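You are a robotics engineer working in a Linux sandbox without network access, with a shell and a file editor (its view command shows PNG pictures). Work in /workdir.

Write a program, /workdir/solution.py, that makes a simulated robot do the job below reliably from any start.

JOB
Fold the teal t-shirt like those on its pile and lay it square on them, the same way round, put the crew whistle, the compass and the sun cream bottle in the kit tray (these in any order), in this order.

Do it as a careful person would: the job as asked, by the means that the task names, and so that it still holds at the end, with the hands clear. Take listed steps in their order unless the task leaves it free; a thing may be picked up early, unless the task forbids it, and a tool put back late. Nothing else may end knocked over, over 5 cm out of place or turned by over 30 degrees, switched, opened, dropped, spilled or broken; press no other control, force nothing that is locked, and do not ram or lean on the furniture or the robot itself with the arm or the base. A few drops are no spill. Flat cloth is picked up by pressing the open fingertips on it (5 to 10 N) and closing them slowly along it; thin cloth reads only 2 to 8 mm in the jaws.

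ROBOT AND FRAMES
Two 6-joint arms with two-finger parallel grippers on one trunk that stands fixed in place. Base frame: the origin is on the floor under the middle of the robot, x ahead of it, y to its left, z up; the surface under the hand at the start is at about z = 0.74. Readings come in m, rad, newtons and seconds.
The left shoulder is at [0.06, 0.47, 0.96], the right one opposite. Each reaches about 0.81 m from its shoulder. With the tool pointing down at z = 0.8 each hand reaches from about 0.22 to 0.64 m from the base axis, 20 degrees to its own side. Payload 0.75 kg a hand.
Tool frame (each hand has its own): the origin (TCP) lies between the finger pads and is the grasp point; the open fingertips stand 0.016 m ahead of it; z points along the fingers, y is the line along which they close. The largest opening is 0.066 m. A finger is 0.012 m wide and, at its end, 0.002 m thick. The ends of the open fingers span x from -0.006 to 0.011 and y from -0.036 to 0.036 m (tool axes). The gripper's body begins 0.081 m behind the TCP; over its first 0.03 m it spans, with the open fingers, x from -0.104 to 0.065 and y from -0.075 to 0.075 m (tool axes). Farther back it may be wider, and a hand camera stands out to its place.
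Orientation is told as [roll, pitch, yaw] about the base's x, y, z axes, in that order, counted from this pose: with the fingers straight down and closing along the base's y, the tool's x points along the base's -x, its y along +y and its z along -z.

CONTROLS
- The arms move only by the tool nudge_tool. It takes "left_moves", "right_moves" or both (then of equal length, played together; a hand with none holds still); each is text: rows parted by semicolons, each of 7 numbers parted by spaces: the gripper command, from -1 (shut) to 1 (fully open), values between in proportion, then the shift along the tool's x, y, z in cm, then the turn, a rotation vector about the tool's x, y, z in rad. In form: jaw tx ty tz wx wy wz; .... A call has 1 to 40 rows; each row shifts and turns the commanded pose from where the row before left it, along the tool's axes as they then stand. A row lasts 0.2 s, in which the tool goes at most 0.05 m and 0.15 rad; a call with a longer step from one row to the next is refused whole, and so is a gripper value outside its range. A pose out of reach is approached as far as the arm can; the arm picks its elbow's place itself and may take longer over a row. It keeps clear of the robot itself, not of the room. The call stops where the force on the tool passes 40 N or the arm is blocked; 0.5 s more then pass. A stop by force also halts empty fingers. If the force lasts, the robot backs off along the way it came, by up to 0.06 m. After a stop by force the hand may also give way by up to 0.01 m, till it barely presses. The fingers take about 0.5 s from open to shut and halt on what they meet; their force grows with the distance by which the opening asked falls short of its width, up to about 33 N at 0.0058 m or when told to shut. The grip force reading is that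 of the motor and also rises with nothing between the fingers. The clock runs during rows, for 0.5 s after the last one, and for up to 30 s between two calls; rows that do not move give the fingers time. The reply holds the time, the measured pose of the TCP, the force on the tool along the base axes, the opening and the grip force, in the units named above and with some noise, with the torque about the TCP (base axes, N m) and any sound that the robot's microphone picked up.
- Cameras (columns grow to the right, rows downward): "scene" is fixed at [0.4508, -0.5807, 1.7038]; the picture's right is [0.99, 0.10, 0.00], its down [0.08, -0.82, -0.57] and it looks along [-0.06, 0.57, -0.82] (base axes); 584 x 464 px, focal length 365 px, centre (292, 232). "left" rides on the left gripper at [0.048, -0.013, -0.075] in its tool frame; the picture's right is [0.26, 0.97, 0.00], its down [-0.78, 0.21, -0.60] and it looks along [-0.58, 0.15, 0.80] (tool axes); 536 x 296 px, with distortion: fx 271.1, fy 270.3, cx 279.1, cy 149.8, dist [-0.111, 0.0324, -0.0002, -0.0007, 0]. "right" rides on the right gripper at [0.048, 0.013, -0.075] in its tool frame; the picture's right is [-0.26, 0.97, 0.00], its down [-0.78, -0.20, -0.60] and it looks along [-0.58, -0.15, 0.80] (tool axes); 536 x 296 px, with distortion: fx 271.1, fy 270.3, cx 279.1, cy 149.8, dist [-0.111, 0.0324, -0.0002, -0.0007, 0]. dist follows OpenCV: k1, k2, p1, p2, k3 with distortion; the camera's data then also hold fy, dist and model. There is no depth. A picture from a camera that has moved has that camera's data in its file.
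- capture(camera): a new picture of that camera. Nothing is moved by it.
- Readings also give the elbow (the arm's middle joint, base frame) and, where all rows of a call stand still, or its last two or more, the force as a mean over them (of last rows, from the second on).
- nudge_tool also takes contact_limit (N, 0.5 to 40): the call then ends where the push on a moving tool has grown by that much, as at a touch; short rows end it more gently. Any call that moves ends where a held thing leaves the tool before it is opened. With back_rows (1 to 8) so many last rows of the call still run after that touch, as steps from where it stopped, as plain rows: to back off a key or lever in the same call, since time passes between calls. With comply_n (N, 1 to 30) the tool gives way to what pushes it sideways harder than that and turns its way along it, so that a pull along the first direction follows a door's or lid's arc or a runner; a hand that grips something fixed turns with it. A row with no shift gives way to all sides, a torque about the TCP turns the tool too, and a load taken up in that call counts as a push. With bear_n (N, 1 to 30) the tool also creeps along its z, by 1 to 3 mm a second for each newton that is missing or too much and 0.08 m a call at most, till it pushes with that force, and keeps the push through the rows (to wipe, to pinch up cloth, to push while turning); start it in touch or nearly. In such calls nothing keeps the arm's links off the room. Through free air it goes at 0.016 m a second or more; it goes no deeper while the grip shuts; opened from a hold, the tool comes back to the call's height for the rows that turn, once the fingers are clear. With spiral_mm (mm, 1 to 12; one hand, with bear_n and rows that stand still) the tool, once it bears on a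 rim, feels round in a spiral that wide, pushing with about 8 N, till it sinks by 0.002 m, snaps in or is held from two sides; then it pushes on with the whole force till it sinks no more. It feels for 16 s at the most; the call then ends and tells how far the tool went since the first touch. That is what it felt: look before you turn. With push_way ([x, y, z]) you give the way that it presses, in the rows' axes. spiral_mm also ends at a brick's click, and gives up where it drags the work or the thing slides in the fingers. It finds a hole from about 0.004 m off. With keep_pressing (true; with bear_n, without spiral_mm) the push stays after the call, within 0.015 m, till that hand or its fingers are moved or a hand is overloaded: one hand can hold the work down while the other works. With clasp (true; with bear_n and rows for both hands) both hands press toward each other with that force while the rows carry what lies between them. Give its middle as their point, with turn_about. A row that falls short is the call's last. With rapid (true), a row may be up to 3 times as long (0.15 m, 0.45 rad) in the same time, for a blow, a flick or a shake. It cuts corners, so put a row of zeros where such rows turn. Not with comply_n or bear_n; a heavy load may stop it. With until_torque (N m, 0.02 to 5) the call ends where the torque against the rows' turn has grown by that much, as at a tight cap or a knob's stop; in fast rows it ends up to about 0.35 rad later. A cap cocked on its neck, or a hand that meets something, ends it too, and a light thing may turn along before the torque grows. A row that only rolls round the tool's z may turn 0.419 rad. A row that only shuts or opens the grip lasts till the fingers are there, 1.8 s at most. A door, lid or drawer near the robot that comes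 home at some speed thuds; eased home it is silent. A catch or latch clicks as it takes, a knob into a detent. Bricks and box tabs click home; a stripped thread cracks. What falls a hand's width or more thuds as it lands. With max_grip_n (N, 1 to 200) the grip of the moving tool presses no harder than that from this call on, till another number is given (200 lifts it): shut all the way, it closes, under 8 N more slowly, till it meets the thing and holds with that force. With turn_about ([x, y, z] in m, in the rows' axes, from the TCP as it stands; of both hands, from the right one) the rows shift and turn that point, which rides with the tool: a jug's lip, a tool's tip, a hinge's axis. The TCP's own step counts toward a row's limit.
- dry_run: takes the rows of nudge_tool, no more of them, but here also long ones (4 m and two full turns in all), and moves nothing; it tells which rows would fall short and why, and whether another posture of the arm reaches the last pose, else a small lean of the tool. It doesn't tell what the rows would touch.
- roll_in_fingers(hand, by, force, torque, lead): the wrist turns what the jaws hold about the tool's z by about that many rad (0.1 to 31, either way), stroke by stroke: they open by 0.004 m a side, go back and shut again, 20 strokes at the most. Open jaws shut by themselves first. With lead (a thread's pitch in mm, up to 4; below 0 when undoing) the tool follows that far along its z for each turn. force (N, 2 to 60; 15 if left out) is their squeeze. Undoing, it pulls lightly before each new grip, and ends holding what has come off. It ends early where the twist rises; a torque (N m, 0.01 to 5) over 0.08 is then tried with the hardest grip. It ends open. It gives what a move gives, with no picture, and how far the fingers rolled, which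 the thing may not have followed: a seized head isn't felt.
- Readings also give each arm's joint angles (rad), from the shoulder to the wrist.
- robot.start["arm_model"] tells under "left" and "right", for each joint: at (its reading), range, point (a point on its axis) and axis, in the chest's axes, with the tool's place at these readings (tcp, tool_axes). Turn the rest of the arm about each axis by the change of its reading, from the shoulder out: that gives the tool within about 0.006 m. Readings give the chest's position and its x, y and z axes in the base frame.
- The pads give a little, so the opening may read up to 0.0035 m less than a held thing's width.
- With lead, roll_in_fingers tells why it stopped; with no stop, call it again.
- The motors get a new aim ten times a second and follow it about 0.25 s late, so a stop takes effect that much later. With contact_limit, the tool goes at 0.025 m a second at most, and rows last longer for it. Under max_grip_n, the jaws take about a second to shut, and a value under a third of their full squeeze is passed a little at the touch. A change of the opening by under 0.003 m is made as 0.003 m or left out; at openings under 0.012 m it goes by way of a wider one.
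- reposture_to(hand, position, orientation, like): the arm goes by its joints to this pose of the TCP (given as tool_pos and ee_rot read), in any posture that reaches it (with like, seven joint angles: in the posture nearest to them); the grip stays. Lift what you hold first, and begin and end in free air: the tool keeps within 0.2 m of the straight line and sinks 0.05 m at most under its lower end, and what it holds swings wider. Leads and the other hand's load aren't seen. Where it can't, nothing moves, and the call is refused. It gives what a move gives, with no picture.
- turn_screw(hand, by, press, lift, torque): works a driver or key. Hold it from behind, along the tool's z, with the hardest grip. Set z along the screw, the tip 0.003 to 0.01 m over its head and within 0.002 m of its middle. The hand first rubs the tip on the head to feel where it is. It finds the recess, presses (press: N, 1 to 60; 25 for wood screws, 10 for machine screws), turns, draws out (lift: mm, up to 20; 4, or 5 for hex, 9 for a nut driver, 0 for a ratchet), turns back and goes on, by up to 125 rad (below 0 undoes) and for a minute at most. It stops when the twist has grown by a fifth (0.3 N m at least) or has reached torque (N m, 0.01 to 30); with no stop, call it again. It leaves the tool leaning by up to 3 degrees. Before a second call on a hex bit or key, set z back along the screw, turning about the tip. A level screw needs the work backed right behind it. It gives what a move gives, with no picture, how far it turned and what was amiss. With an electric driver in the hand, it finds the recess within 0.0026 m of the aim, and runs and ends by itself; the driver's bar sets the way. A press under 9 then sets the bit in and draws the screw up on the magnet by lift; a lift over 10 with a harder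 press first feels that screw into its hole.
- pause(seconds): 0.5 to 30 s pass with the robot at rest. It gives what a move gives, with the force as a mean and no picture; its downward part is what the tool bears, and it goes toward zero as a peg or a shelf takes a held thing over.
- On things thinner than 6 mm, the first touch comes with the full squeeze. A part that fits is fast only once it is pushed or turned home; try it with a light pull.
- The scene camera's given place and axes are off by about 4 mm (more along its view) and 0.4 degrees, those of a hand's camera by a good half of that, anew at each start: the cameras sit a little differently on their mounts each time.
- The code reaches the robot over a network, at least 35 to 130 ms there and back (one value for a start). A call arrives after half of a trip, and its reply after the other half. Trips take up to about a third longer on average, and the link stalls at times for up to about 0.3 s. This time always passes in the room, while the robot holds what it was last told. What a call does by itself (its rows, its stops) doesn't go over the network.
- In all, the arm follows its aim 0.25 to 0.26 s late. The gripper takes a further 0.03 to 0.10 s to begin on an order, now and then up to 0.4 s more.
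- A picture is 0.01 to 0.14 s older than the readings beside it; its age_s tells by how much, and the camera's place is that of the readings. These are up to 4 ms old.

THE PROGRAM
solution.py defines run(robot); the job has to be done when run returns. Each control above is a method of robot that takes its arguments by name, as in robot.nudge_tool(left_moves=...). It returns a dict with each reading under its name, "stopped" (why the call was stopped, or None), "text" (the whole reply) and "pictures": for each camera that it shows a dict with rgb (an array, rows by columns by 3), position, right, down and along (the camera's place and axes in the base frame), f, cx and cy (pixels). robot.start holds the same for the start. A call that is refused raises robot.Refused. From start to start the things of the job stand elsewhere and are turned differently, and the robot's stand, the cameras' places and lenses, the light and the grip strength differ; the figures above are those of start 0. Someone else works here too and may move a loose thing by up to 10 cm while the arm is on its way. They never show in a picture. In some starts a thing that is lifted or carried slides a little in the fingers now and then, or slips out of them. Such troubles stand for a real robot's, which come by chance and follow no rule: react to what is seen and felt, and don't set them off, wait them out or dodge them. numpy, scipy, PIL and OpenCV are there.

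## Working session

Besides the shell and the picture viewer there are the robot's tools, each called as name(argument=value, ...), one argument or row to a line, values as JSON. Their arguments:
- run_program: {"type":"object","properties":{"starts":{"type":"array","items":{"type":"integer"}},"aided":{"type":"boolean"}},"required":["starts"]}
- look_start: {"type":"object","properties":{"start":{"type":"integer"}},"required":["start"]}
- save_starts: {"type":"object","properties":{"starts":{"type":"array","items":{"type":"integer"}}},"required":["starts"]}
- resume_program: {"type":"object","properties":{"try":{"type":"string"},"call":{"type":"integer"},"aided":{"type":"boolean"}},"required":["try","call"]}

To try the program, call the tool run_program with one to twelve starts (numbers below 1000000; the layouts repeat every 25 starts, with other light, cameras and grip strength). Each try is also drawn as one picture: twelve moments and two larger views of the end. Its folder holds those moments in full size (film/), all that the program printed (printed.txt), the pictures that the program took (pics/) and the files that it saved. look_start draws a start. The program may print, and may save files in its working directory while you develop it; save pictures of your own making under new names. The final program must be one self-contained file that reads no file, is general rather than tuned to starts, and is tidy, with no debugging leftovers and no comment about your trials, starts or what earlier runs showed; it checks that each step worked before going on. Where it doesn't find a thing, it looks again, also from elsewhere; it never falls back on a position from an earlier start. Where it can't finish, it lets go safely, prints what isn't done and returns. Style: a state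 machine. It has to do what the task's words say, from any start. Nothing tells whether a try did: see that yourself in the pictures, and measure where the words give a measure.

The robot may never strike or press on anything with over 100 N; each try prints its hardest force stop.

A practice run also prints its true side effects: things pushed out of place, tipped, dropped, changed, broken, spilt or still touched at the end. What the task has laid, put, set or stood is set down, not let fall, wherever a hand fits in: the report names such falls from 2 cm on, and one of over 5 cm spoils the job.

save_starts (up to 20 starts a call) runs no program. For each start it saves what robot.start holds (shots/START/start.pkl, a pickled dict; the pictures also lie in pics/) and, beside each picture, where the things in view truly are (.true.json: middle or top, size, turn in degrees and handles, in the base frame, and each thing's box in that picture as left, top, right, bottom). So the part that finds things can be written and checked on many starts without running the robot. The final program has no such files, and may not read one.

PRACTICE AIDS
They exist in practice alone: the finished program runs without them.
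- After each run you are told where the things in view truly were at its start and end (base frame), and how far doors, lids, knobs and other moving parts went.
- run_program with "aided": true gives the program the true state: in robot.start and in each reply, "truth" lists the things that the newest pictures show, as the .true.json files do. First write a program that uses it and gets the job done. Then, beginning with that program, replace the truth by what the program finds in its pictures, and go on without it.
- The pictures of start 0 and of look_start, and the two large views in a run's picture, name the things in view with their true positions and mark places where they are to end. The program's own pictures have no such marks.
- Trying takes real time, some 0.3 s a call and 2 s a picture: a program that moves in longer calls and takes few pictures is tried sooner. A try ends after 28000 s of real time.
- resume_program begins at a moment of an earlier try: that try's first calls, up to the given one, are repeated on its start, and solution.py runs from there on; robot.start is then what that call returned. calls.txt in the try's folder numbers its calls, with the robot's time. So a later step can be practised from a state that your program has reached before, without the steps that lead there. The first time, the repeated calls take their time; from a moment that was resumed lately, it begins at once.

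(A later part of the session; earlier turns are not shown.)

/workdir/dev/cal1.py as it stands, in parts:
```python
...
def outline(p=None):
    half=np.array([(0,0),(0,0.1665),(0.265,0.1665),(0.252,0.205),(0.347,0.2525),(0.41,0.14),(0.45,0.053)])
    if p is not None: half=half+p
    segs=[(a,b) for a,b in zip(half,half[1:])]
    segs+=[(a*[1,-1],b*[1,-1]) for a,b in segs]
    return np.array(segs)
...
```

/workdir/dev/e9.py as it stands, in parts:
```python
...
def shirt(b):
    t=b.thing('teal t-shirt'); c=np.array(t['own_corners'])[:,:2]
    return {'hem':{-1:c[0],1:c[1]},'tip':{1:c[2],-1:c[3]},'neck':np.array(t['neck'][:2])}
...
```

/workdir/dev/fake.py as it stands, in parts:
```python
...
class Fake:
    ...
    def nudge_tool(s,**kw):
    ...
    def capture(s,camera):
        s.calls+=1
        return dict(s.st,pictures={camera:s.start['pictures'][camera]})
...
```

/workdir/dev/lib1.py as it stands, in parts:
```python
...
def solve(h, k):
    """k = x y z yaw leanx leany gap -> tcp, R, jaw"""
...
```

```bash
mkdir -p /workdir/src; cd /workdir; cat > src/a_core.py <<'EOF'
"""Folds the teal t-shirt onto its pile, then packs the whistle, the compass and the sun cream in the kit tray.

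The shirt lies face down with its collar away from the robot. Its sides are folded in and its hem is brought up to
the shoulders; the packet is then lifted by its fold, turned round and laid face up on the pile. The hand cameras
and the arms' joint readings are first calibrated against the outline of the flat shirt.
"""
import math

import cv2
import numpy as np
from scipy.spatial.transform import Rotation

TABLE = 0.74
FINGERTIP = 0.016                      # fingertips ahead of the TCP
OPEN = 0.066
HANDS = ('left', 'right')
SIDE = {'left': 1, 'right': -1}
DOWN = np.diag([-1.0, 1.0, -1.0])      # the tool's axes with the fingers straight down


class Failed(Exception):
    """A step cannot be done."""


# ---------------------------------------------------------------- geometry

def turn(vector):
    return cv2.Rodrigues(np.asarray(vector, float))[0]


def turn_of(matrix):
    return Rotation.from_matrix(matrix).as_rotvec()


def heading(angle):
    return np.array([math.cos(angle), math.sin(angle)])


def wrap(angle, period=2 * math.pi):
    return (angle + period / 2) % period - period / 2


def unit(vectors):
    return vectors / (np.linalg.norm(vectors, axis=-1, keepdims=True) + 1e-12)


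def tool_axes(yaw, lean):
    return turn([lean[1], -lean[0], 0.0]) @ turn([0.0, 0.0, yaw]) @ DOWN


class Frame:
    """A frame on the table: u runs along its heading, v to the left of that."""

    def __init__(self, origin, angle):
        self.origin, self.angle = np.array(origin, float), float(angle)
        self.u, self.v = heading(angle), heading(angle + math.pi / 2)

    def at(self, u, v):
        return self.origin + u * self.u + v * self.v

    def world(self, points):
        return self.origin + np.asarray(points) @ np.array([self.u, self.v])

    def local(self, points):
        return (np.asarray(points)[..., :2] - self.origin) @ np.array([self.u, self.v]).T

    def moved(self, u=0.0, v=0.0, angle=0.0):
        return Frame(self.at(u, v), self.angle + angle)


class Pose:
    """A hand's aim: the point between its fingertips, its yaw, where its fingers lean to (rad) and its gap."""

    def __init__(self, xy, z, yaw=0.0, lean=(0.0, 0.0), gap=0.0):
        self.xy, self.z, self.yaw, self.lean, self.gap = np.array(xy, float), z, yaw, np.array(lean, float), gap

    @property
    def point(self):
        return np.r_[self.xy, self.z]

    def but(self, by=(0.0, 0.0), up=0.0, **changes):
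        pose = Pose(**{**vars(self), **changes})
        pose.xy += by
        pose.z += up
        return pose

    def toward(self, other, part):
        return Pose(**{name: mine + (vars(other)[name] - mine) * part for name, mine in vars(self).items()})


# ---------------------------------------------------------------- arms

class Arm:
    """One arm's kinematics. It turns poses into rows, allowing for the joints' offsets, friction and sag."""

    JOINTS = [0, 1, 3, 4, 5, 6]

    def __init__(self, name, start):
        model, chest = start['arm_model'][name], np.array(start['chest position'])
        self.name, self.side = name, SIDE[name]
        self.home_angles = np.array(model['at'])[self.JOINTS]
        self.pivots = np.array(model['point'])[self.JOINTS] + chest
        self.joint_axes = unit(np.array(model['axis'])[self.JOINTS])
        self.home_tcp = np.array(model['tcp']) + chest
        self.home_axes = Rotation.from_matrix(np.array(model['tool_axes']).T).as_matrix()
        self.shoulder = self.pivots[1]
        self.offsets = np.zeros(6)     # true joint angles less their readings
        self.play = np.zeros(6)        # which way each joint last moved, -1 to 1
        self.read(start)
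        self.goal = Pose(self.tip[:2], self.tip[2], gap=self.gap if self.gap > 0.012 else 0.0)
        self.stand()

    def read(self, reply):
        self.readings = np.array(reply[self.name + '_joint angles'])[self.JOINTS]
        self.force = np.array(reply.get(self.name + '_mean force', reply[self.name + '_force']))
        self.gap = reply[self.name + '_finger_gap']
        self.told_tcp = np.array(reply[self.name + '_tool_pos'])
        self.told_axes = Rotation.from_euler('xyz', reply[self.name + '_ee_rot']).as_matrix() @ DOWN
        tcp, self.axes, _ = self.forward(self.readings + self.offsets)
        self.tip = tcp + FINGERTIP * self.axes[:, 2]

    def forward(self, angles):
        """The TCP, the tool's axes and the Jacobian."""
        rotation, shift, axes, pivots = np.eye(3), np.zeros(3), [], []
        for axis, pivot, angle in zip(self.joint_axes, self.pivots, angles - self.home_angles):
            axes.append(rotation @ axis)
            pivots.append(rotation @ pivot + shift)
            step = turn(axis * angle)
            shift, rotation = shift + rotation @ (pivot - step @ pivot), rotation @ step
        tcp, axes = rotation @ self.home_tcp + shift, np.array(axes)
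        return tcp, rotation @ self.home_axes, np.vstack([np.cross(axes, tcp - np.array(pivots)).T, axes.T])

    def inverse(self, tcp, axes, angles):
        for _ in range(20):
            at, now, jacobian = self.forward(angles)
            error = np.r_[tcp - at, turn_of(axes @ now.T)]
            if np.abs(error).max() < 2e-5:
                break
            angles = angles + np.linalg.solve(jacobian.T @ jacobian + 1e-5 * np.eye(6), jacobian.T @ error)
        return angles

    def radius(self, xy):
        return float(np.linalg.norm(xy[:2] - self.shoulder[:2]))

    def give(self, xy):
        """How far the hand yields for each newton that it presses down with."""
        return self.radius(xy) ** 2 / 360

    def reach_to_spare(self, tip, axes):
        upper, fore, hand = 0.3059, 0.3, 0.2 + FINGERTIP
        wrist = tip - hand * axes[:, 2] - self.shoulder
        span = np.linalg.norm(wrist)
        raised = math.acos(np.clip((upper ** 2 + span ** 2 - fore ** 2) / (2 * upper * span), -1, 1))
        return min(0.592 - span, 0.1 * (math.asin(wrist[2] / span) + raised - 0.21))

    def place(self, pose):
        """The TCP and axes for a pose, with the fingers leant outward as far as reaching it needs."""
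        outward = unit(pose.xy - self.shoulder[:2])

        def fits(tilt):
            return self.reach_to_spare(pose.point, tool_axes(pose.yaw, pose.lean + outward * tilt)) >= 0

        low = high = 0.0
        while not fits(high) and high < 1.0:
            low, high = high, high + 0.1
        while high - low > 1e-3:
            middle = (low + high) / 2
            low, high = (low, middle) if fits(middle) else (middle, high)
        axes = tool_axes(pose.yaw, pose.lean + outward * high)
        return pose.point - FINGERTIP * axes[:, 2], axes

    def friction(self, xy):
        return np.array([0.0032, 0.011 + 0.018 * self.radius(xy), 0.0105, 0.0025, 0.0045, 0.004])

    def command_for(self, xy):
        sag = np.array([0.0, 0.048 * self.radius(xy), 0.008, 0.0, 0.0, 0.0])
        return self.forward(self.angles - self.offsets + self.friction(xy) * self.play - sag)[:2]

    def settle(self):
        """Takes the command to be the one under which the arm would rest where it is."""
        self.angles = self.readings + self.offsets
        self.command = self.command_for(self.tip)

    def stand(self):
        """Makes the present pose the goal, as after a stop."""
        self.play[:] = 0
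        self.settle()
        lean = unit(self.axes[:2, 2]) * math.acos(min(1.0, -self.axes[2, 2]))
        level = tool_axes(0.0, lean).T @ self.axes
        yaw = self.goal.yaw + wrap(-math.atan2(level[1, 0], level[0, 0]) - self.goal.yaw)
        self.goal = Pose(self.tip[:2], self.tip[2], yaw, lean, self.goal.gap)

    def steps_to(self, pose, step):
        places = [self.place(self.goal.toward(pose, part)) for part in np.linspace(0, 1, 7)]
        longest = max(max(np.linalg.norm(b[0] - a[0]) / step, np.linalg.norm(turn_of(a[1].T @ b[1])) / 0.13)
                      for a, b in zip(places, places[1:]))
        return max(1, math.ceil(6 * longest))

    def aim(self, pose):
        angles = self.inverse(*self.place(pose), self.angles)
        self.play = np.clip(self.play + (angles - self.angles) / (0.3 * self.friction(pose.xy)), -1, 1)
        self.angles, self.goal = angles, pose
        return self.command_for(pose.xy)

    def rows_needed(self, command):
        return max(1, math.ceil(max(np.linalg.norm(command[0] - self.command[0]) / 0.0495,
                                    np.linalg.norm(turn_of(self.command[1].T @ command[1])) / 0.149)))

    def rows(self, command, count):
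        tcp, axes = self.command
        shift, spin = (command[0] - tcp) / count, turn_of(axes.T @ command[1]) / count
        self.command = command
        jaw = np.clip(2 * self.goal.gap / OPEN - 1, -1, 1)
        return ['%.3f %.4f %.4f %.4f %.5f %.5f %.5f' % (jaw, *(100 * shift @ axes @ turn(spin * i)), *spin)
                for i in range(count)]


# ---------------------------------------------------------------- pictures

class View:
    """A picture and the place of its camera. A hand's camera is placed through the joint readings."""

    def __init__(self, camera, picture, arm, errors):
        self.camera, self.rgb, self.arm = camera, np.asarray(picture['rgb']), arm
        self.lens = np.array([[picture['f'], 0, picture['cx']],
                              [0, picture.get('fy', picture['f']), picture['cy']], [0, 0, 1.0]])
        self.distortion = np.array(picture.get('dist', np.zeros(5)), float)
        self.mount = np.array(picture['position'])
        self.mount_axes = np.array([picture['right'], picture['down'], picture['along']]).T
        if arm:
            self.readings = arm.readings
            self.mount = arm.told_axes.T @ (self.mount - arm.told_tcp)
            self.mount_axes = arm.told_axes.T @ self.mount_axes
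        self.position, self.axes = self.placed(errors)

    def placed(self, errors):
        """The camera's place and axes, given its mount's turn and shift and, on a hand, the joints' offsets."""
        position, axes = self.mount + errors[3:6], turn(errors[:3]) @ self.mount_axes
        if not self.arm:
            return position, axes
        tcp, tool, _ = self.arm.forward(self.readings + errors[6:])
        return tcp + tool @ position, tool @ axes

    def rays(self, pixels):
        """Directions in the camera's own axes."""
        pixels = np.asarray(pixels, float).reshape(-1, 1, 2) + 0.5
        flat = cv2.undistortPoints(pixels, self.lens, self.distortion).reshape(-1, 2)
        return np.c_[flat, np.ones(len(flat))]

    def on_level(self, pixels, z):
        return meet_level(self.position, self.rays(pixels) @ self.axes.T, z)

    def project(self, points):
        """Pixels; those of points far outside the field of view are put off the picture."""
        seen = (np.asarray(points, float) - self.position) @ self.axes
        depth = np.maximum(seen[..., 2], 1e-4)
        x, y = np.clip(seen[..., 0] / depth, -2, 2), np.clip(seen[..., 1] / depth, -2, 2)
        k1, k2, p1, p2, k3 = self.distortion
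        r2 = x * x + y * y
        gain = np.where(r2 < 2.5, 1 + r2 * (k1 + r2 * (k2 + r2 * k3)), 1.0)
        x, y = x * gain + 2 * p1 * x * y + p2 * (r2 + 2 * x * x), y * gain + p1 * (r2 + 2 * y * y) + 2 * p2 * x * y
        return np.stack([x, y], -1) * self.lens.diagonal()[:2] + self.lens[:2, 2] - 0.5

    def sample(self, image, xy, z):
        """The image's values at a grid of places on a level; 0 where they are out of view."""
        pixels = self.project(np.dstack([xy, np.full(xy.shape[:2], z)])).astype(np.float32)
        return cv2.remap(image, pixels[..., 0], pixels[..., 1], cv2.INTER_LINEAR)


def meet_level(position, rays, z):
    return position[:2] + rays[:, :2] * ((z - position[2]) / np.minimum(rays[:, 2], -1e-3))[:, None]


def grid(frame, u_range, v_range, cell):
    u, v = np.meshgrid(np.arange(*u_range, cell), np.arange(*v_range, cell), indexing='ij')
    return frame.world(np.dstack([u, v]))


def square(size):
    return np.ones((size, size), np.uint8)


# ---------------------------------------------------------------- the robot

class Rig:
    """Moves the hands through poses and takes pictures."""

    def __init__(self, robot):
        self.robot = robot
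        self.arms = {hand: Arm(hand, robot.start) for hand in HANDS}
        self.errors = {'scene': np.zeros(6), 'left': np.zeros(12), 'right': np.zeros(12)}
        self.stopped = None

    def take(self, reply):
        for arm in self.arms.values():
            arm.read(reply)
        self.reply = reply
        return reply

    def correct(self, errors):
        self.errors = errors
        for hand, arm in self.arms.items():
            arm.offsets = errors[hand][6:]
            arm.read(self.reply)
            arm.settle()
            arm.goal = arm.goal.but(xy=arm.tip[:2], z=arm.tip[2])

    def look(self, camera):
        reply = self.take(self.robot.capture(camera=camera))
        return View(camera, reply['pictures'][camera], self.arms.get(camera), self.errors[camera])

    def move(self, paths, step=0.04, loaded=False, **options):
        """Takes each hand through its list of poses, in time with the other. False if the move was stopped."""
        arms = [self.arms[hand] for hand in paths]
        rows = {hand: [] for hand in paths}
        for i in range(max(map(len, paths.values()))):
            legs = [(arm, arm.goal, path[min(i, len(path) - 1)]) for arm, path in zip(arms, paths.values())]
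            steps = max(arm.steps_to(end, step) for arm, _, end in legs)
            for j in range(1, steps + 1):
                commands = [arm.aim(begin.toward(end, j / steps)) for arm, begin, end in legs]
                count = max(arm.rows_needed(command) for arm, command in zip(arms, commands))
                for arm, command in zip(arms, commands):
                    rows[arm.name] += arm.rows(command, count)
        for i in range(0, len(rows[arms[0].name]), 40):
            moves = {hand + '_moves': '; '.join(rows[hand][i:i + 40]) for hand in paths}
            self.stopped = self.take(self.robot.nudge_tool(**moves, **options))['stopped']
            if self.stopped:
                break
        for arm in arms:
            if self.stopped:
                arm.stand()
            elif not loaded:
                arm.settle()
        return not self.stopped

    def park(self, hands=HANDS):
        """Lifts the hands and takes them out of the scene camera's way."""
        paths = {}
        for hand in hands:
            goal = self.arms[hand].goal
            paths[hand] = [goal.but(z=max(0.92, goal.z)), Pose((0.30, 0.5 * SIDE[hand]), 0.98, gap=0.036)]
        self.move(paths)

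EOF
cat > src/b_shirt.py <<'EOF'

# ---------------------------------------------------------------- seeing the shirt

CLOTH = TABLE + 0.003                  # the height of the flat shirt's outline
HALF_OUTLINE = np.array([(0.0, 0.0), (0.0, 0.1665), (0.263, 0.1663), (0.2476, 0.2034), (0.3424, 0.2626),
                         (0.4005, 0.1632), (0.4458, 0.0513), (0.435, 0.0)])     # from the hem's middle to the neck's
OUTLINE = np.vstack([HALF_OUTLINE[1:], HALF_OUTLINE[-2:0:-1] * (1, -1)])


def cloth_and_table(view):
    """Masks of the teal cloth, of the bare table and of what is dark, as the robot is."""
    red, green, blue = cv2.GaussianBlur(view.rgb, (0, 0), 0.6).astype(np.float32).transpose(2, 0, 1)
    light = (red + green + blue) / 3 + 1
    teal = ((green + blue) / 2 - red) / light
    cloth = (teal > 0.3) & (light > 28) & (blue > 0.72 * green)
    table = (teal < 0.08) & (red > 75) & (red > blue)
    dark = (teal < 0.3) & (light < 48)
    return cloth.astype(np.uint8), table.astype(np.uint8), dark.astype(np.uint8)


def cloth_edge(view):
    """Pixels where the cloth borders on the table, and the outward direction at each."""
    cloth, table, dark = cloth_and_table(view)
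    clear = (cv2.dilate(table, square(7)) > 0) & (cv2.dilate(cv2.erode(dark, square(3)), square(9)) == 0)
    clear[:4] = clear[-4:] = clear[:, :4] = clear[:, -4:] = False
    rims = [rim[:, 0] for rim in cv2.findContours(cloth, cv2.RETR_LIST, cv2.CHAIN_APPROX_NONE)[0] if len(rim) > 40]
    pixels = np.vstack(rims + [np.zeros((1, 2), int)])
    pixels = pixels[clear[pixels[:, 1], pixels[:, 0]]]
    if len(pixels) == 0:
        return np.zeros((0, 2)), np.zeros((0, 2))
    red = view.rgb[..., 0].astype(np.float32)
    outward = unit(np.stack(np.gradient(cv2.GaussianBlur(red, (0, 0), 1.5))[::-1], -1)[pixels[:, 1], pixels[:, 0]])
    along = np.arange(-3, 4.1, 0.5)
    probes = (pixels[:, None] + outward[:, None] * along[:, None]).astype(np.float32)
    rise = np.clip(np.diff(cv2.remap(red, probes[..., 0], probes[..., 1], cv2.INTER_LINEAR)), 0, None) ** 2
    return pixels + outward * (rise @ (along[1:] - 0.25) / (rise.sum(1) + 1e-6))[:, None], outward


def cloth_outline(view, z=CLOTH):
    """The cloth's edge laid on a level: pixels, places and outward normals."""
    pixels, outward = cloth_edge(view)
    if len(pixels) == 0:
        return pixels, pixels, pixels
    places = view.on_level(pixels, z)
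    tangents = unit(view.on_level(pixels + outward[:, ::-1] * (1, -1), z) - places)
    normals = tangents[:, ::-1] * (1, -1)
    normals *= np.sign(((view.on_level(pixels + outward, z) - places) * normals).sum(1))[:, None]
    return pixels, places, normals


def match_outline(points, normals, outline):
    """For each point, the nearest side of the outline that faces its way: distance, a point on it, its normal."""
    sides = np.roll(outline, -1, 0) - outline
    facing = unit(sides)[:, ::-1] * (-1, 1)
    offsets = points[:, None] - outline
    part = np.clip((offsets * sides).sum(-1) / (sides * sides).sum(-1), 0, 1)
    distance = np.linalg.norm(offsets - part[..., None] * sides, axis=-1) + (normals @ facing.T < 0.7)
    nearest = distance.argmin(1)
    return distance.min(1), outline[nearest], facing[nearest]


def find_flat_shirt(view):
    """The frame of the spread shirt, with its origin at the middle of the hem, or None."""
    cloth, table, _ = cloth_and_table(view)
    cell, margin = 0.005, np.array([0.03, 0.29])
    pattern = np.zeros((102, 116), np.uint8)
    cv2.fillPoly(pattern, [np.round((OUTLINE + margin)[:, ::-1] / cell).astype(np.int32)], 1)
    pattern = 2.0 * pattern.astype(np.float32) - cv2.dilate(pattern, square(9))
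    best, found = 0.4 * np.abs(pattern).sum(), None
    for angle in np.radians(np.arange(-24, 25, 4)):
        places = grid(Frame((0.0, 0.0), angle), (0.0, 0.95), (-0.7, 0.7), cell)
        seen = view.sample(cloth.astype(np.float32) - table, places, CLOTH)
        _, score, _, (column, row) = cv2.minMaxLoc(cv2.matchTemplate(seen, pattern, cv2.TM_CCORR))
        if score > best:
            best, found = score, Frame(places[row, column], angle).moved(*margin)
    return found


def calibrate(views, shirt):
    """Fits the shirt's frame, the cameras' mounts and the joints' offsets to the shirt's outline in all views.

    Gives the frame, the errors by camera, and the share of each camera's edge that fits.
    """
    spread = np.r_[[0.1] * 3, [0.007] * 3, [0.004] * 3,
                   np.tile(np.r_[[0.005] * 3, [0.0025] * 3, 0.02, 0.012, 0.01, 0.06, 0.02, 0.04], 2)]
    spans = {'scene': np.arange(3, 9), 'left': np.arange(9, 21), 'right': np.arange(21, 33)}
    shots = []
    for view in views:
        pixels, places, normals = cloth_outline(view)
        normals = normals @ np.array([shirt.u, shirt.v]).T
        keep = match_outline(shirt.local(places), normals, OUTLINE)[0] < 0.04
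        keep &= np.linalg.norm(shirt.local(places) - (0.44, 0.0), axis=1) > 0.06
        if view.arm:
            keep &= np.linalg.norm(places - view.position[:2], axis=1) < 0.35
        if keep.sum() > 20:
            shots.append((view, view.rays(pixels[keep][::3]), normals[keep][::3]))

    def laid(view, rays, values):
        position, axes = view.placed(values[3:])
        return shirt.moved(*values[:3]).local(meet_level(position, rays @ axes.T, CLOTH))

    values, fits = np.zeros(33), {}
    for tolerance in [0.02] * 3 + [0.01] * 2 + [0.004] * 3 + [0.002] * 3:
        normal, pull = np.diag((0.003 / spread) ** 2), (0.003 / spread) ** 2 * values
        fits = {camera: [] for camera in spans}
        for view, rays, normals in shots:
            own = np.r_[0, 1, 2, spans[view.camera]]
            points = laid(view, rays, values[own])
            distance, anchor, facing = match_outline(points, normals, OUTLINE)
            weight = (1.0 if view.arm else 0.5) / (1 + (distance / tolerance) ** 2)
            slope = np.stack([((laid(view, rays, values[own] + 1e-5 * nudge) - points) * facing).sum(1) / 1e-5
                              for nudge in np.eye(len(own))], 1)
            normal[np.ix_(own, own)] += slope.T @ (slope * weight[:, None])
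            pull[own] += slope.T @ (weight * ((points - anchor) * facing).sum(1))
            fits[view.camera] += list(distance < 0.004)
        values -= np.linalg.solve(normal, pull)
    return (shirt.moved(*values[:3]), {camera: values[span] for camera, span in spans.items()},
            {camera: np.mean(fit or [0.0]) for camera, fit in fits.items()})

EOF
cat > dev/t1.py <<'EOF'
import pickle,json,time
exec(open('/workdir/src/a_core.py').read()); exec(open('/workdir/src/b_shirt.py').read())
np.set_printoptions(precision=1,suppress=True,linewidth=200)
for st in range(40):
    S=pickle.load(open(f'/workdir/shots/{st}/start.pkl','rb')); T=json.load(open(f'/workdir/shots/{st}/pics/000_scene.true.json'))['things']
    v=View('scene',S['pictures']['scene'],None,np.zeros(6)); t0=time.time(); f=find_flat_shirt(v)
    c=np.array([t for t in T if t['name']=='teal t-shirt'][0]['own_corners'])[:2,:2].mean(0)
    if f is None: print(st,None); continue
    g,e,fit=calibrate([v],f); print(st,(f.origin-c)*1000,round(math.degrees(f.angle),1),(g.origin-c)*1000,round(math.degrees(g.angle),1),round(fit['scene'],2),end=' | ' if st%2==0 else '\n')
for st in (5,19,1,9):
    S=pickle.load(open(f'/workdir/shots/{st}/start.pkl','rb')); V=[View('scene',pickle.load(open(f'/workdir/runs/012_start{st}/s0.pkl','rb')),None,np.zeros(6))]
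    for h in HANDS:
        A=Arm(h,S); assert abs(A.goal.yaw-S[h+'_ee_rot'][2])<0.02
        for i in (1,4,6,9):
            q,R,tip,play=pickle.load(open(f'/workdir/runs/012_start{st}/{h[0]}{i}.q','rb')); A.readings=q; A.told_axes=R; A.told_tcp=tip-0.016*R[:,2]
            V.append(View(h,pickle.load(open(f'/workdir/runs/012_start{st}/{h[0]}{i}.pkl','rb')),A,np.zeros(12)))
    t0=time.time(); g,e,fit=calibrate(V,find_flat_shirt(V[0])); print(st,g.origin*1000,round(math.degrees(g.angle),1),fit,round(time.time()-t0,2))
    for h in HANDS: print('   ',np.degrees(e[h][6:]),e[h][3:6]*1000)
    print('   ',np.degrees(e['scene'][:3]),e['scene'][3:]*1000)
A=Arm('left',S); A.axes=tool_axes(2.0,(0.2,-0.1)); A.goal.yaw=1; A.stand(); print(vars(A.goal))
EOF
python dev/t1.py
```

```text
0 [ 0.5 -9.5] 0.0 [-2.1 -4.9] 0.2 1.0 | 1 [10.  -4.5] 0.0 [ 5.3 -4.9] 0.3 0.99
2 [ 10.5 -19.5] 0.0 [ 2.2 -2.9] -0.0 1.0 | 3 [-9.5 -9.5] 0.0 [-6.1 -8.2] 0.1 0.97
4 [5.5 0.5] 0.0 [ 1.9 -4.1] -0.1 0.99 | 5 [ 0.5 -4.5] 0.0 [-4.6 -7. ] 0.3 0.99
6 [ 0.5 -4.5] 0.0 [  4.  -13.2] 0.3 0.99 | 7 [-9.5  5.5] 0.0 [-2.   1.9] 0.1 1.0
8 [-4.5  0.5] 0.0 [-5.6 -1.5] 0.4 1.0 | 9 [-9.5  5.5] 0.0 [-11.8   1.2] -0.5 0.99
10 [-5.   0.5] 0.0 [-3.8  8.7] -0.2 1.0 | 11 [-10.    0.5] 0.0 [-3.2 -2.6] 0.2 0.99
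12 [-4.5 -4.5] 0.0 [-9.1 -3.7] 0.2 1.0 | 13 [-5.   5.5] 0.0 [-9.  -0.4] 0.4 1.0
14 [ 5.5 -9.5] 0.0 [-1.7 -4. ] 0.4 0.95 | 15 [0.5 0.5] 0.0 [-2.3 -0.4] -0.1 0.99
16 [-9.5  0.5] 0.0 [-10.4  -0.4] 0.5 1.0 | 17 [-10.   -4.5] 0.0 [ -5. -10.] 0.2 0.99
18 [-9.5  0.5] 0.0 [-8.1  2.5] 0.3 1.0 | 19 [0.5 0.5] 0.0 [-2.8 -4.9] 0.2 0.99
20 [-9.5 15.5] 0.0 [-6.4  3.7] 0.0 0.95 | 21 [-5.  -4.5] 0.0 [-4.8 -4.1] 0.2 0.99
22 [ -4.5 -14.5] 0.0 [-1.7 -0.9] 0.3 0.98 | 23 [ 5.  -9.5] 0.0 [ 1.6 -9.4] -0.0 0.99
24 [-4.5  5.5] 0.0 [ 2.5 -2.4] 0.0 0.99 | 25 [5.  0.5] 0.0 [8.3 2.8] -0.1 0.99
26 [0.5 5.5] 0.0 [-1.5  1. ] 0.1 0.99 | 27 [0.  0.5] 0.0 [-1.7  2.9] 0.1 0.95
28 [-19.5   0.5] 0.0 [-14.3  -5.4] 0.5 0.99 | 29 [ 0.5 10.5] 0.0 [-1.3 -1.4] -0.1 1.0
30 [ 5.  -4.5] 0.0 [ 1.1 -3.2] 0.2 0.99 | 31 [ 5.5 -4.5] 0.0 [-0.1 -0.3] -0.2 1.0
32 [-4.5  0.5] 0.0 [-10.1   3.5] 0.6 1.0 | 33 [0.5 0.5] 0.0 [-1.1 -0.5] -0.2 1.0
34 [-9.5 15.5] 0.0 [-5.7 -3.1] 0.3 0.99 | 35 [ 5.  10.5] 0.0 [4.4 3.6] -0.3 0.94
36 [5.5 0.5] 0.0 [ 1.1 -0.6] -0.2 1.0 | 37 [-14.5   5.5] 0.0 [-4.9  0.4] -0.4 0.98
38 [ 0.  -4.5] 0.0 [-4.9 -2.7] -0.1 0.97 | 39 [-4.5 -4.5] 0.0 [-5.4  2.5] -0.3 0.99
5 [227.5  49.7] 0.6 {'scene': np.float64(1.0), 'left': np.float64(0.9911816578483245), 'right': np.float64(0.996415770609319)} 0.25
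    [-0.4 -0.1 -0.   0.3  1.2 -2. ] [ 2.1  2.5 -0.4]
    [ 2.2  0.4 -0.5 -4.6 -1.2 -1.8] [-1.  -0.4  0.2]
    [0.2 0.1 0.1] [ 0.6  4.1 -0.9]
19 [230.4  50.2] 0.1 {'scene': np.float64(0.9936305732484076), 'left': np.float64(0.9947916666666666), 'right': np.float64(1.0)} 0.25
    [ 0.   0.2 -0.   0.  -0.9  0.9] [-0.9  1.4 -0. ]
    [-0.5  0.   0.3  2.  -0.4  1.2] [-2.8  0.8  0.3]
    [-0.1  0.1 -0.1] [ 0.9  3.2 -1.5]
1 [220.4  58.3] 0.4 {'scene': np.float64(1.0), 'left': np.float64(1.0), 'right': np.float64(1.0)} 0.25
    [ 0.5  0.2  0.4 -4.6  3.4 -1.7] [-0.2  0.2 -0.8]
    [-0.8 -0.4 -0.3  5.7  1.3  1. ] [ 2.  -0.2 -1.1]
    [0.5 0.9 0.1] [-5.2  7.3 -2.3]
9 [223.3  52.5] -0.1 {'scene': np.float64(0.9894179894179894), 'left': np.float64(1.0), 'right': np.float64(0.992818671454219)} 0.25
    [ 0.9  0.3  0.2 -2.9  1.2 -0.6] [-2.3  1.2 -0.9]
    [ 0.2 -0.  -0.2  1.1  0.6 -1.3] [ 1.5 -0.7 -0. ]
    [-0.1  0.2  0.3] [1.4 4.  1.5]
{'xy': array([0.3, 0.5]), 'z': np.float64(0.9987291897445376), 'yaw': 2.0, 'lean': array([ 0.2, -0.1]), 'gap': 0.0659}
```

```bash
cd /workdir; cat > dev/shim.py <<'EOF'

# ================= dev shim
import os, re, time, pickle
from PIL import Image
np.set_printoptions(precision=4, suppress=True, linewidth=200)
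LOG=open('log.txt','w'); T0=time.time()
def log(*a): print(*a,file=LOG,flush=True)
START=int(re.findall(r'start(\d+)',os.getcwd())[-1]) if 'start' in os.getcwd() else 0
import sys as _sys
_move,_look,_take,_init=Rig.move,Rig.look,Rig.take,Rig.__init__
class G: n=0; truth=None; shots=0; rig=None
def init(s,robot):
    if 'arm_model' not in robot.start: robot.start['arm_model']=pickle.load(open('/workdir/shots/0/start.pkl','rb'))['arm_model']
    _init(s,robot); s.reply=robot.start; G.truth=robot.start.get('truth'); G.rig=s
def take(s,reply):
    G.n+=1
    for l in reply['text'].split('\n'):
        if any(w in l for w in ('short','sound','heard','reach','body')): log('      !',l[:230])
    return _take(s,reply)
def move(s,paths,*a,**k):
    ok=_move(s,paths,*a,**k); f=_sys._getframe(1)
    for h in paths:
        A=s.arms[h]
        log(f"{f.f_code.co_name[:10]:10s} c{G.n} t={s.reply['time']:.0f}/{time.time()-T0:.0f} {h[0]} {np.round(A.tip,3)} e={np.round((A.tip-paths[h][-1].point)*1000)} tilt={math.degrees(math.acos(min(1,-A.axes[2,2]))):.0f} F={np.round(A.force)} gap={A.gap}",(s.stopped or '')[:90])
    return ok
def thing(name):
    c=[t for t in G.truth or [] if t['name']==name and 'centre' in t]
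    return max(c,key=lambda t:t['centre'][2]) if c else None
def look(s,camera,name=None):
    v=_look(s,camera); G.shots+=1; name=name or f'{_sys._getframe(1).f_code.co_name}_{camera[0]}'
    k=0
    while os.path.exists(f'{name}{k}.pkl'): k+=1
    name=f'{name}{k}'; p=dict(s.reply['pictures'][camera]); p.update(position=v.position,right=v.axes[:,0],down=v.axes[:,1],along=v.axes[:,2],truth=s.reply.get('truth'))
    pickle.dump(p,open(name+'.pkl','wb')); Image.fromarray(v.rgb).save(name+'.png')
    if camera=='scene' and s.reply.get('truth'):
        G.truth=s.reply['truth']; t=thing('teal t-shirt')
        if t: log('    ',name,'c%d'%G.n,t.get('own_corners'),t.get('neck'),t.get('top_z'))
    return v
_correct=Rig.correct
def correct(s,errors):
    pickle.dump(errors,open('errors.pkl','wb')); _correct(s,errors)
    for h in HANDS: log('offsets',h,np.round(np.degrees(errors[h][6:]),1))
Rig.move,Rig.look,Rig.take,Rig.__init__,Rig.correct=move,look,take,init,correct
EOF
cat > dev/e11.py <<'EOF'
def run(robot):
    rig=Rig(robot); rig.park()
    for h in HANDS:
        A=rig.arms[h]; s=SIDE[h]
        rig.move({h:[Pose((0.36,0.05+s*0.07),0.9,s*1.0,gap=0.045)]})
        for phi in (0,15,25,35,45,90):
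          for flip in (0,1):
            for lam in (0.3,0.45,0.6):
                ph=math.radians(phi); e=np.array([-math.cos(ph),s*math.sin(ph)]); side=np.array([-math.sin(ph),-s*math.cos(ph)])
                yaw=s*(math.pi/2-ph)-flip*s*math.pi; lean=side*lam-e*0.05
                if phi==90: lean=side*(lam-0.3)
                def ok(x):
                    tcp,ax=A.place(Pose((x,0.05+s*0.07),0.735,yaw,lean,0.045)); p,R=A.told_tcp,A.told_axes; w=turn_of(R.T@ax)
                    rows='0.36 0 0 0 %f %f %f; 0.36 %f %f %f 0 0 0'%(*w,*(100*(tcp-p)@ax))
                    t=robot.dry_run(**{h+'_moves':rows})['text']; G.t=t
                    return 'short' not in t.replace('no row would fall short','') and 'body' not in t
                if phi==0 and lam==0.3 and flip==0: ok(0.3); log(G.t); ok(0.2); log(G.t)
                lo,hi=0.18,0.30
                for _ in range(5):
                    m=(lo+hi)/2
                    if ok(m): hi=m
                    else: lo=m
                log(h,phi,'flip',flip,lam,'xmin %.3f'%hi)
        rig.park([h])
EOF
cat src/a_core.py src/b_shirt.py dev/shim.py dev/e11.py > solution.py
```

```text
(no output)
```

run_program(
  starts=[0,7],
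)

```text
start 0: the program ran to its end; ended at 44 s after 369 calls; force stops 0; side effects: none; picture: runs/013_start0/film.png
truly, at the start (base frame, m): teal t-shirt middle [0.461, 0.05, 0.742], its own corners (two of the hem, then the upper outer ends) [[0.229, -0.117, 0.742], [0.23, 0.216, 0.742], [0.576, 0.302, 0.743], [0.576, -0.203, 0.743]], the middle of its top edge [0.664, 0.05, 0.742], 100% lying open; crew whistle middle [0.371, 0.589, 0.75], turned -113.0 degrees; kit tray top [0.376, 0.354, 0.744], turned -97.0 degrees; compass middle [0.272, 0.612, 0.749], turned 41.0 degrees; sun cream bottle middle [0.575, -0.424, 0.783], turned 8.0 degrees; kit tray middle [0.376, 0.354, 0.757], turned -97.0 degrees; folded teal t-shirt middle [0.389, -0.347, 0.771], turned -77.0 degrees; folded teal t-shirt middle [0.387, -0.338, 0.75], turned -79.0 degrees
truly, at the end (base frame, m): teal t-shirt middle [0.461, 0.05, 0.742], its own corners (two of the hem, then the upper outer ends) [[0.229, -0.117, 0.742], [0.23, 0.216, 0.742], [0.576, 0.302, 0.743], [0.576, -0.203, 0.743]], the middle of its top edge [0.664, 0.05, 0.742], 100% lying open; crew whistle middle [0.371, 0.589, 0.75], turned -113.0 degrees; kit tray top [0.376, 0.354, 0.744], turned -97.0 degrees; compass middle [0.272, 0.612, 0.749], turned 41.0 degrees; sun cream bottle middle [0.575, -0.424, 0.783], turned 8.0 degrees; folded teal t-shirt middle [0.389, -0.347, 0.771], turned -77.0 degrees; kit tray middle [0.376, 0.354, 0.757], turned -97.0 degrees; folded teal t-shirt middle [0.387, -0.338, 0.75], turned -79.0 degrees

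start 7: the program ran to its end; ended at 63 s after 369 calls; force stops 0; side effects: none; picture: runs/013_start7/film.png
truly, at the start (base frame, m): teal t-shirt middle [0.461, 0.05, 0.742], its own corners (two of the hem, then the upper outer ends) [[0.229, -0.117, 0.742], [0.23, 0.216, 0.742], [0.576, 0.302, 0.743], [0.576, -0.203, 0.743]], the middle of its top edge [0.664, 0.05, 0.742], 100% lying open; crew whistle middle [0.577, 0.355, 0.75], turned -175.0 degrees; kit tray top [0.316, 0.36, 0.744], turned -91.0 degrees; compass middle [0.41, 0.532, 0.749], turned 24.0 degrees; sun cream bottle middle [0.609, -0.262, 0.783], turned -82.0 degrees; kit tray middle [0.316, 0.36, 0.757], turned -91.0 degrees; folded teal t-shirt middle [0.353, -0.32, 0.771], turned -83.0 degrees; folded teal t-shirt middle [0.353, -0.313, 0.75], turned -86.0 degrees
truly, at the end (base frame, m): teal t-shirt middle [0.461, 0.05, 0.742], its own corners (two of the hem, then the upper outer ends) [[0.229, -0.117, 0.742], [0.23, 0.216, 0.742], [0.576, 0.302, 0.743], [0.576, -0.203, 0.743]], the middle of its top edge [0.664, 0.05, 0.742], 100% lying open; crew whistle middle [0.577, 0.355, 0.75], turned -175.0 degrees; kit tray top [0.316, 0.36, 0.744], turned -91.0 degrees; compass middle [0.41, 0.532, 0.749], turned 24.0 degrees; sun cream bottle middle [0.609, -0.262, 0.783], turned -82.0 degrees; folded teal t-shirt middle [0.353, -0.32, 0.771], turned -83.0 degrees; kit tray middle [0.316, 0.36, 0.757], turned -91.0 degrees; folded teal t-shirt middle [0.353, -0.313, 0.75], turned -86.0 degrees
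```

```bash
cd /workdir; head -14 runs/013_start0/log.txt | cut -c1-400; for s in 0 7; do grep xmin runs/013_start$s/log.txt | awk '{k=$1" "$2" f"$4; a[k]=a[k]" "$7; if(!(k in o)){o[k]=++n; K[n]=k}} END{for(i=1;i<=n;i++) printf "%s:%s%s", K[i], a[K[i]], (i%2?" | ":"\n")}'; done
```

```text
park       c1 t=4/4 l [0.3   0.499 0.98 ] e=[ 0. -1.  0.] tilt=0 F=[6. 0. 2.] gap=0.0351 
park       c1 t=4/4 r [ 0.301 -0.503  0.985] e=[ 1. -3.  5.] tilt=1 F=[-4.  1. -4.] gap=0.0351 
run        c2 t=7/6 l [0.36  0.119 0.899] e=[ 0. -1. -1.] tilt=1 F=[-4.  5. -2.] gap=0.0441 
every row is in reach
left hand would fall short: row 2 (row 2: the arm would meet the robot's body; short by 0.042 m and 0.0 rad; no clear posture reaches the last pose from here)
left 0 flip 0 0.3 xmin 0.259
left 0 flip 0 0.45 xmin 0.259
left 0 flip 0 0.6 xmin 0.259
left 0 flip 1 0.3 xmin 0.255
left 0 flip 1 0.45 xmin 0.255
left 0 flip 1 0.6 xmin 0.255
left 15 flip 0 0.3 xmin 0.247
left 15 flip 0 0.45 xmin 0.247
left 15 flip 0 0.6 xmin 0.244
left 0 f0: 0.259 0.259 0.259 | left 0 f1: 0.255 0.255 0.255
left 15 f0: 0.247 0.247 0.244 | left 15 f1: 0.251 0.247 0.244
left 25 f0: 0.244 0.240 0.232 | left 25 f1: 0.244 0.236 0.232
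left 35 f0: 0.232 0.225 0.221 | left 35 f1: 0.300 0.300 0.300
left 45 f0: 0.225 0.214 0.206 | left 45 f1: 0.300 0.300 0.300
left 90 f0: 0.236 0.217 0.184 | left 90 f1: 0.300 0.300 0.300
right 0 f0: 0.259 0.259 0.259 | right 0 f1: 0.259 0.259 0.259
right 15 f0: 0.251 0.247 0.244 | right 15 f1: 0.255 0.251 0.244
right 25 f0: 0.244 0.240 0.232 | right 25 f1: 0.247 0.240 0.232
right 35 f0: 0.236 0.229 0.221 | right 35 f1: 0.300 0.300 0.300
right 45 f0: 0.225 0.217 0.206 | right 45 f1: 0.300 0.300 0.300
right 90 f0: 0.240 0.217 0.184 | right 90 f1: 0.300 0.300 0.300
left 0 f0: 0.259 0.259 0.259 | left 0 f1: 0.255 0.255 0.255
left 15 f0: 0.247 0.247 0.244 | left 15 f1: 0.251 0.244 0.244
left 25 f0: 0.244 0.240 0.232 | left 25 f1: 0.244 0.236 0.232
left 35 f0: 0.232 0.225 0.221 | left 35 f1: 0.300 0.300 0.300
left 45 f0: 0.225 0.214 0.206 | left 45 f1: 0.300 0.300 0.300
left 90 f0: 0.236 0.217 0.184 | left 90 f1: 0.300 0.300 0.300
right 0 f0: 0.259 0.259 0.259 | right 0 f1: 0.255 0.255 0.255
right 15 f0: 0.247 0.247 0.247 | right 15 f1: 0.251 0.247 0.244
right 25 f0: 0.244 0.240 0.232 | right 25 f1: 0.244 0.236 0.232
right 35 f0: 0.236 0.229 0.221 | right 35 f1: 0.300 0.300 0.300
right 45 f0: 0.225 0.217 0.206 | right 45 f1: 0.300 0.300 0.300
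right 90 f0: 0.232 0.195 0.184 | right 90 f1: 0.300 0.300 0.300
```

```bash
cd /workdir; python - <<'EOF'
import pickle,json,numpy as np
for st in range(25):
    S=pickle.load(open(f'shots/{st}/start.pkl','rb')); c=S['pictures']['scene']
    T={}
    for f in ('scene','left','right'):
        for t in json.load(open(f'shots/{st}/pics/000_{f}.true.json'))['things']:
            if 'centre' in t and not (t['name'] in T and T[t['name']]['centre'][2]>t['centre'][2]): T[t['name']]=t
    def g(n): 
        t=T.get(n); return '%.2f,%.2f,%d'%(*t['centre'][:2],t.get('yaw',0)) if t else '-'
    c2=pickle.load(open(f'shots/{st+25}/start.pkl','rb'))['pictures']['scene']['position'] if st<15 else []
    print(st,np.round(c['position'],2).tolist(),int(c['f']),np.round(c2,2).tolist(),'P',g('folded teal t-shirt'),'B',g('sun cream bottle'),'T',g('kit tray'),'W',g('crew whistle'),'C',g('compass'))
EOF
```

```text
0 [0.45, -0.58, 1.7] 365 [0.31, -0.57, 1.72] P 0.39,-0.35,-77 B 0.57,-0.42,8 T 0.38,0.35,-97 W 0.37,0.59,-113 C 0.27,0.61,41
1 [0.58, -0.37, 1.67] 405 [0.81, -0.48, 1.46] P 0.34,-0.30,-91 B 0.61,-0.25,-87 T 0.32,0.34,-88 W 0.24,0.55,-21 C 0.39,0.49,152
2 [0.44, 0.84, 1.55] 493 [0.36, 0.9, 1.47] P 0.37,-0.33,-104 B 0.63,-0.34,150 T 0.31,0.40,-83 W 0.46,0.48,179 C 0.46,0.54,-172
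3 [0.75, -0.77, 1.48] 551 [0.87, -0.26, 1.58] P 0.35,-0.32,-88 B 0.55,-0.29,-130 T 0.34,0.38,-59 W 0.51,0.33,82 C 0.32,0.53,176
4 [0.74, -0.69, 1.82] 601 [0.26, -0.69, 1.74] P 0.35,-0.29,-89 B 0.57,-0.26,113 T 0.39,0.37,-74 W 0.50,0.57,-150 C 0.24,0.45,18
5 [0.66, -0.58, 1.76] 451 [0.66, -0.69, 1.41] P 0.36,-0.29,-99 B 0.65,-0.34,-10 T 0.32,0.35,-89 W 0.58,0.36,-48 C 0.39,0.50,116
6 [0.77, -0.58, 1.46] 424 [0.69, -0.39, 1.68] P 0.36,-0.31,-97 B 0.64,-0.30,-4 T 0.39,0.36,-84 W 0.45,0.54,-91 C 0.28,0.53,-58
7 [-0.37, 0.24, 1.63] 637 [0.61, -0.5, 1.56] P 0.35,-0.32,-83 B 0.61,-0.26,-82 T 0.32,0.36,-91 W 0.58,0.35,-175 C 0.41,0.53,24
8 [0.65, -0.35, 1.71] 393 [0.64, -0.47, 1.63] P 0.40,-0.34,-100 B 0.59,-0.31,176 T 0.39,0.34,-89 W 0.32,0.48,-80 C 0.26,0.54,58
9 [0.81, 0.79, 1.56] 538 [0.7, -0.56, 1.57] P 0.35,-0.29,-100 B 0.58,-0.35,83 T 0.36,0.37,-123 W 0.27,0.52,-11 C 0.33,0.64,39
10 [0.48, 0.76, 1.58] 494 [0.06, 0.82, 1.95] P 0.31,-0.32,-74 B 0.59,-0.23,27 T 0.27,0.34,-87 W 0.31,0.51,-61 C 0.45,0.36,-50
11 [0.86, -0.38, 1.56] 443 [0.11, -0.66, 1.69] P 0.39,-0.32,-92 B 0.62,-0.30,171 T 0.31,0.37,-94 W 0.50,0.41,-114 C 0.40,0.53,-59
12 [0.58, -0.6, 1.73] 519 [-0.02, 0.88, 1.94] P 0.34,-0.29,-90 B 0.56,-0.27,-154 T 0.33,0.37,-15 W 0.47,0.49,68 C 0.33,0.58,-53
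13 [0.49, -0.76, 1.62] 575 [0.63, 0.91, 1.44] P 0.36,-0.30,-81 B 0.54,-0.27,34 T 0.31,0.38,-75 W 0.33,0.59,42 C 0.54,0.38,-84
14 [0.76, -0.68, 1.41] 433 [0.87, 0.97, 1.81] P 0.36,-0.29,-93 B 0.54,-0.42,-91 T 0.40,0.37,-89 W 0.40,0.58,111 C 0.24,0.54,64
15 [0.74, -0.31, 1.65] 413 [] P 0.35,-0.30,-85 B 0.55,-0.27,-41 T 0.35,0.35,-72 W 0.43,0.52,171 C 0.31,0.63,-23
16 [0.65, -0.32, 1.66] 401 [] P 0.42,-0.34,-75 B 0.61,-0.23,-132 T 0.33,0.36,-89 W 0.45,0.49,101 C 0.36,0.56,14
17 [0.74, -0.65, 1.62] 539 [] P 0.35,-0.29,-93 B 0.54,-0.30,-29 T 0.32,0.35,-83 W 0.53,0.45,164 C 0.29,0.58,-165
18 [0.48, -0.44, 1.66] 375 [] P - B 0.53,-0.30,-43 T 0.31,0.39,-81 W 0.59,0.30,105 C 0.33,0.59,21
19 [0.68, -0.59, 1.54] 393 [] P 0.40,-0.34,-106 B 0.70,-0.31,-34 T 0.34,0.38,-110 W 0.38,0.52,-171 C 0.30,0.59,-1
20 [0.46, 0.65, 1.67] 436 [] P - B 0.64,-0.32,172 T 0.53,0.41,168 W 0.28,0.40,14 C 0.38,0.48,83
21 [0.76, -0.63, 1.52] 426 [] P 0.29,-0.30,-93 B 0.55,-0.39,-133 T 0.39,0.39,-92 W 0.48,0.53,106 C 0.28,0.58,115
22 [0.43, 0.89, 1.6] 471 [] P 0.41,-0.34,-79 B 0.67,-0.41,-166 T 0.41,0.41,18 W 0.50,0.58,-115 C 0.26,0.34,-85
23 [0.53, -0.61, 1.81] 554 [] P 0.33,-0.30,-90 B 0.51,-0.27,-86 T 0.55,0.46,-11 W 0.41,0.55,62 C 0.26,0.30,-105
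24 [0.78, -0.23, 1.68] 429 [] P 0.38,-0.32,-98 B 0.60,-0.25,-171 T 0.31,0.34,-83 W 0.47,0.53,134 C 0.37,0.59,-78
```

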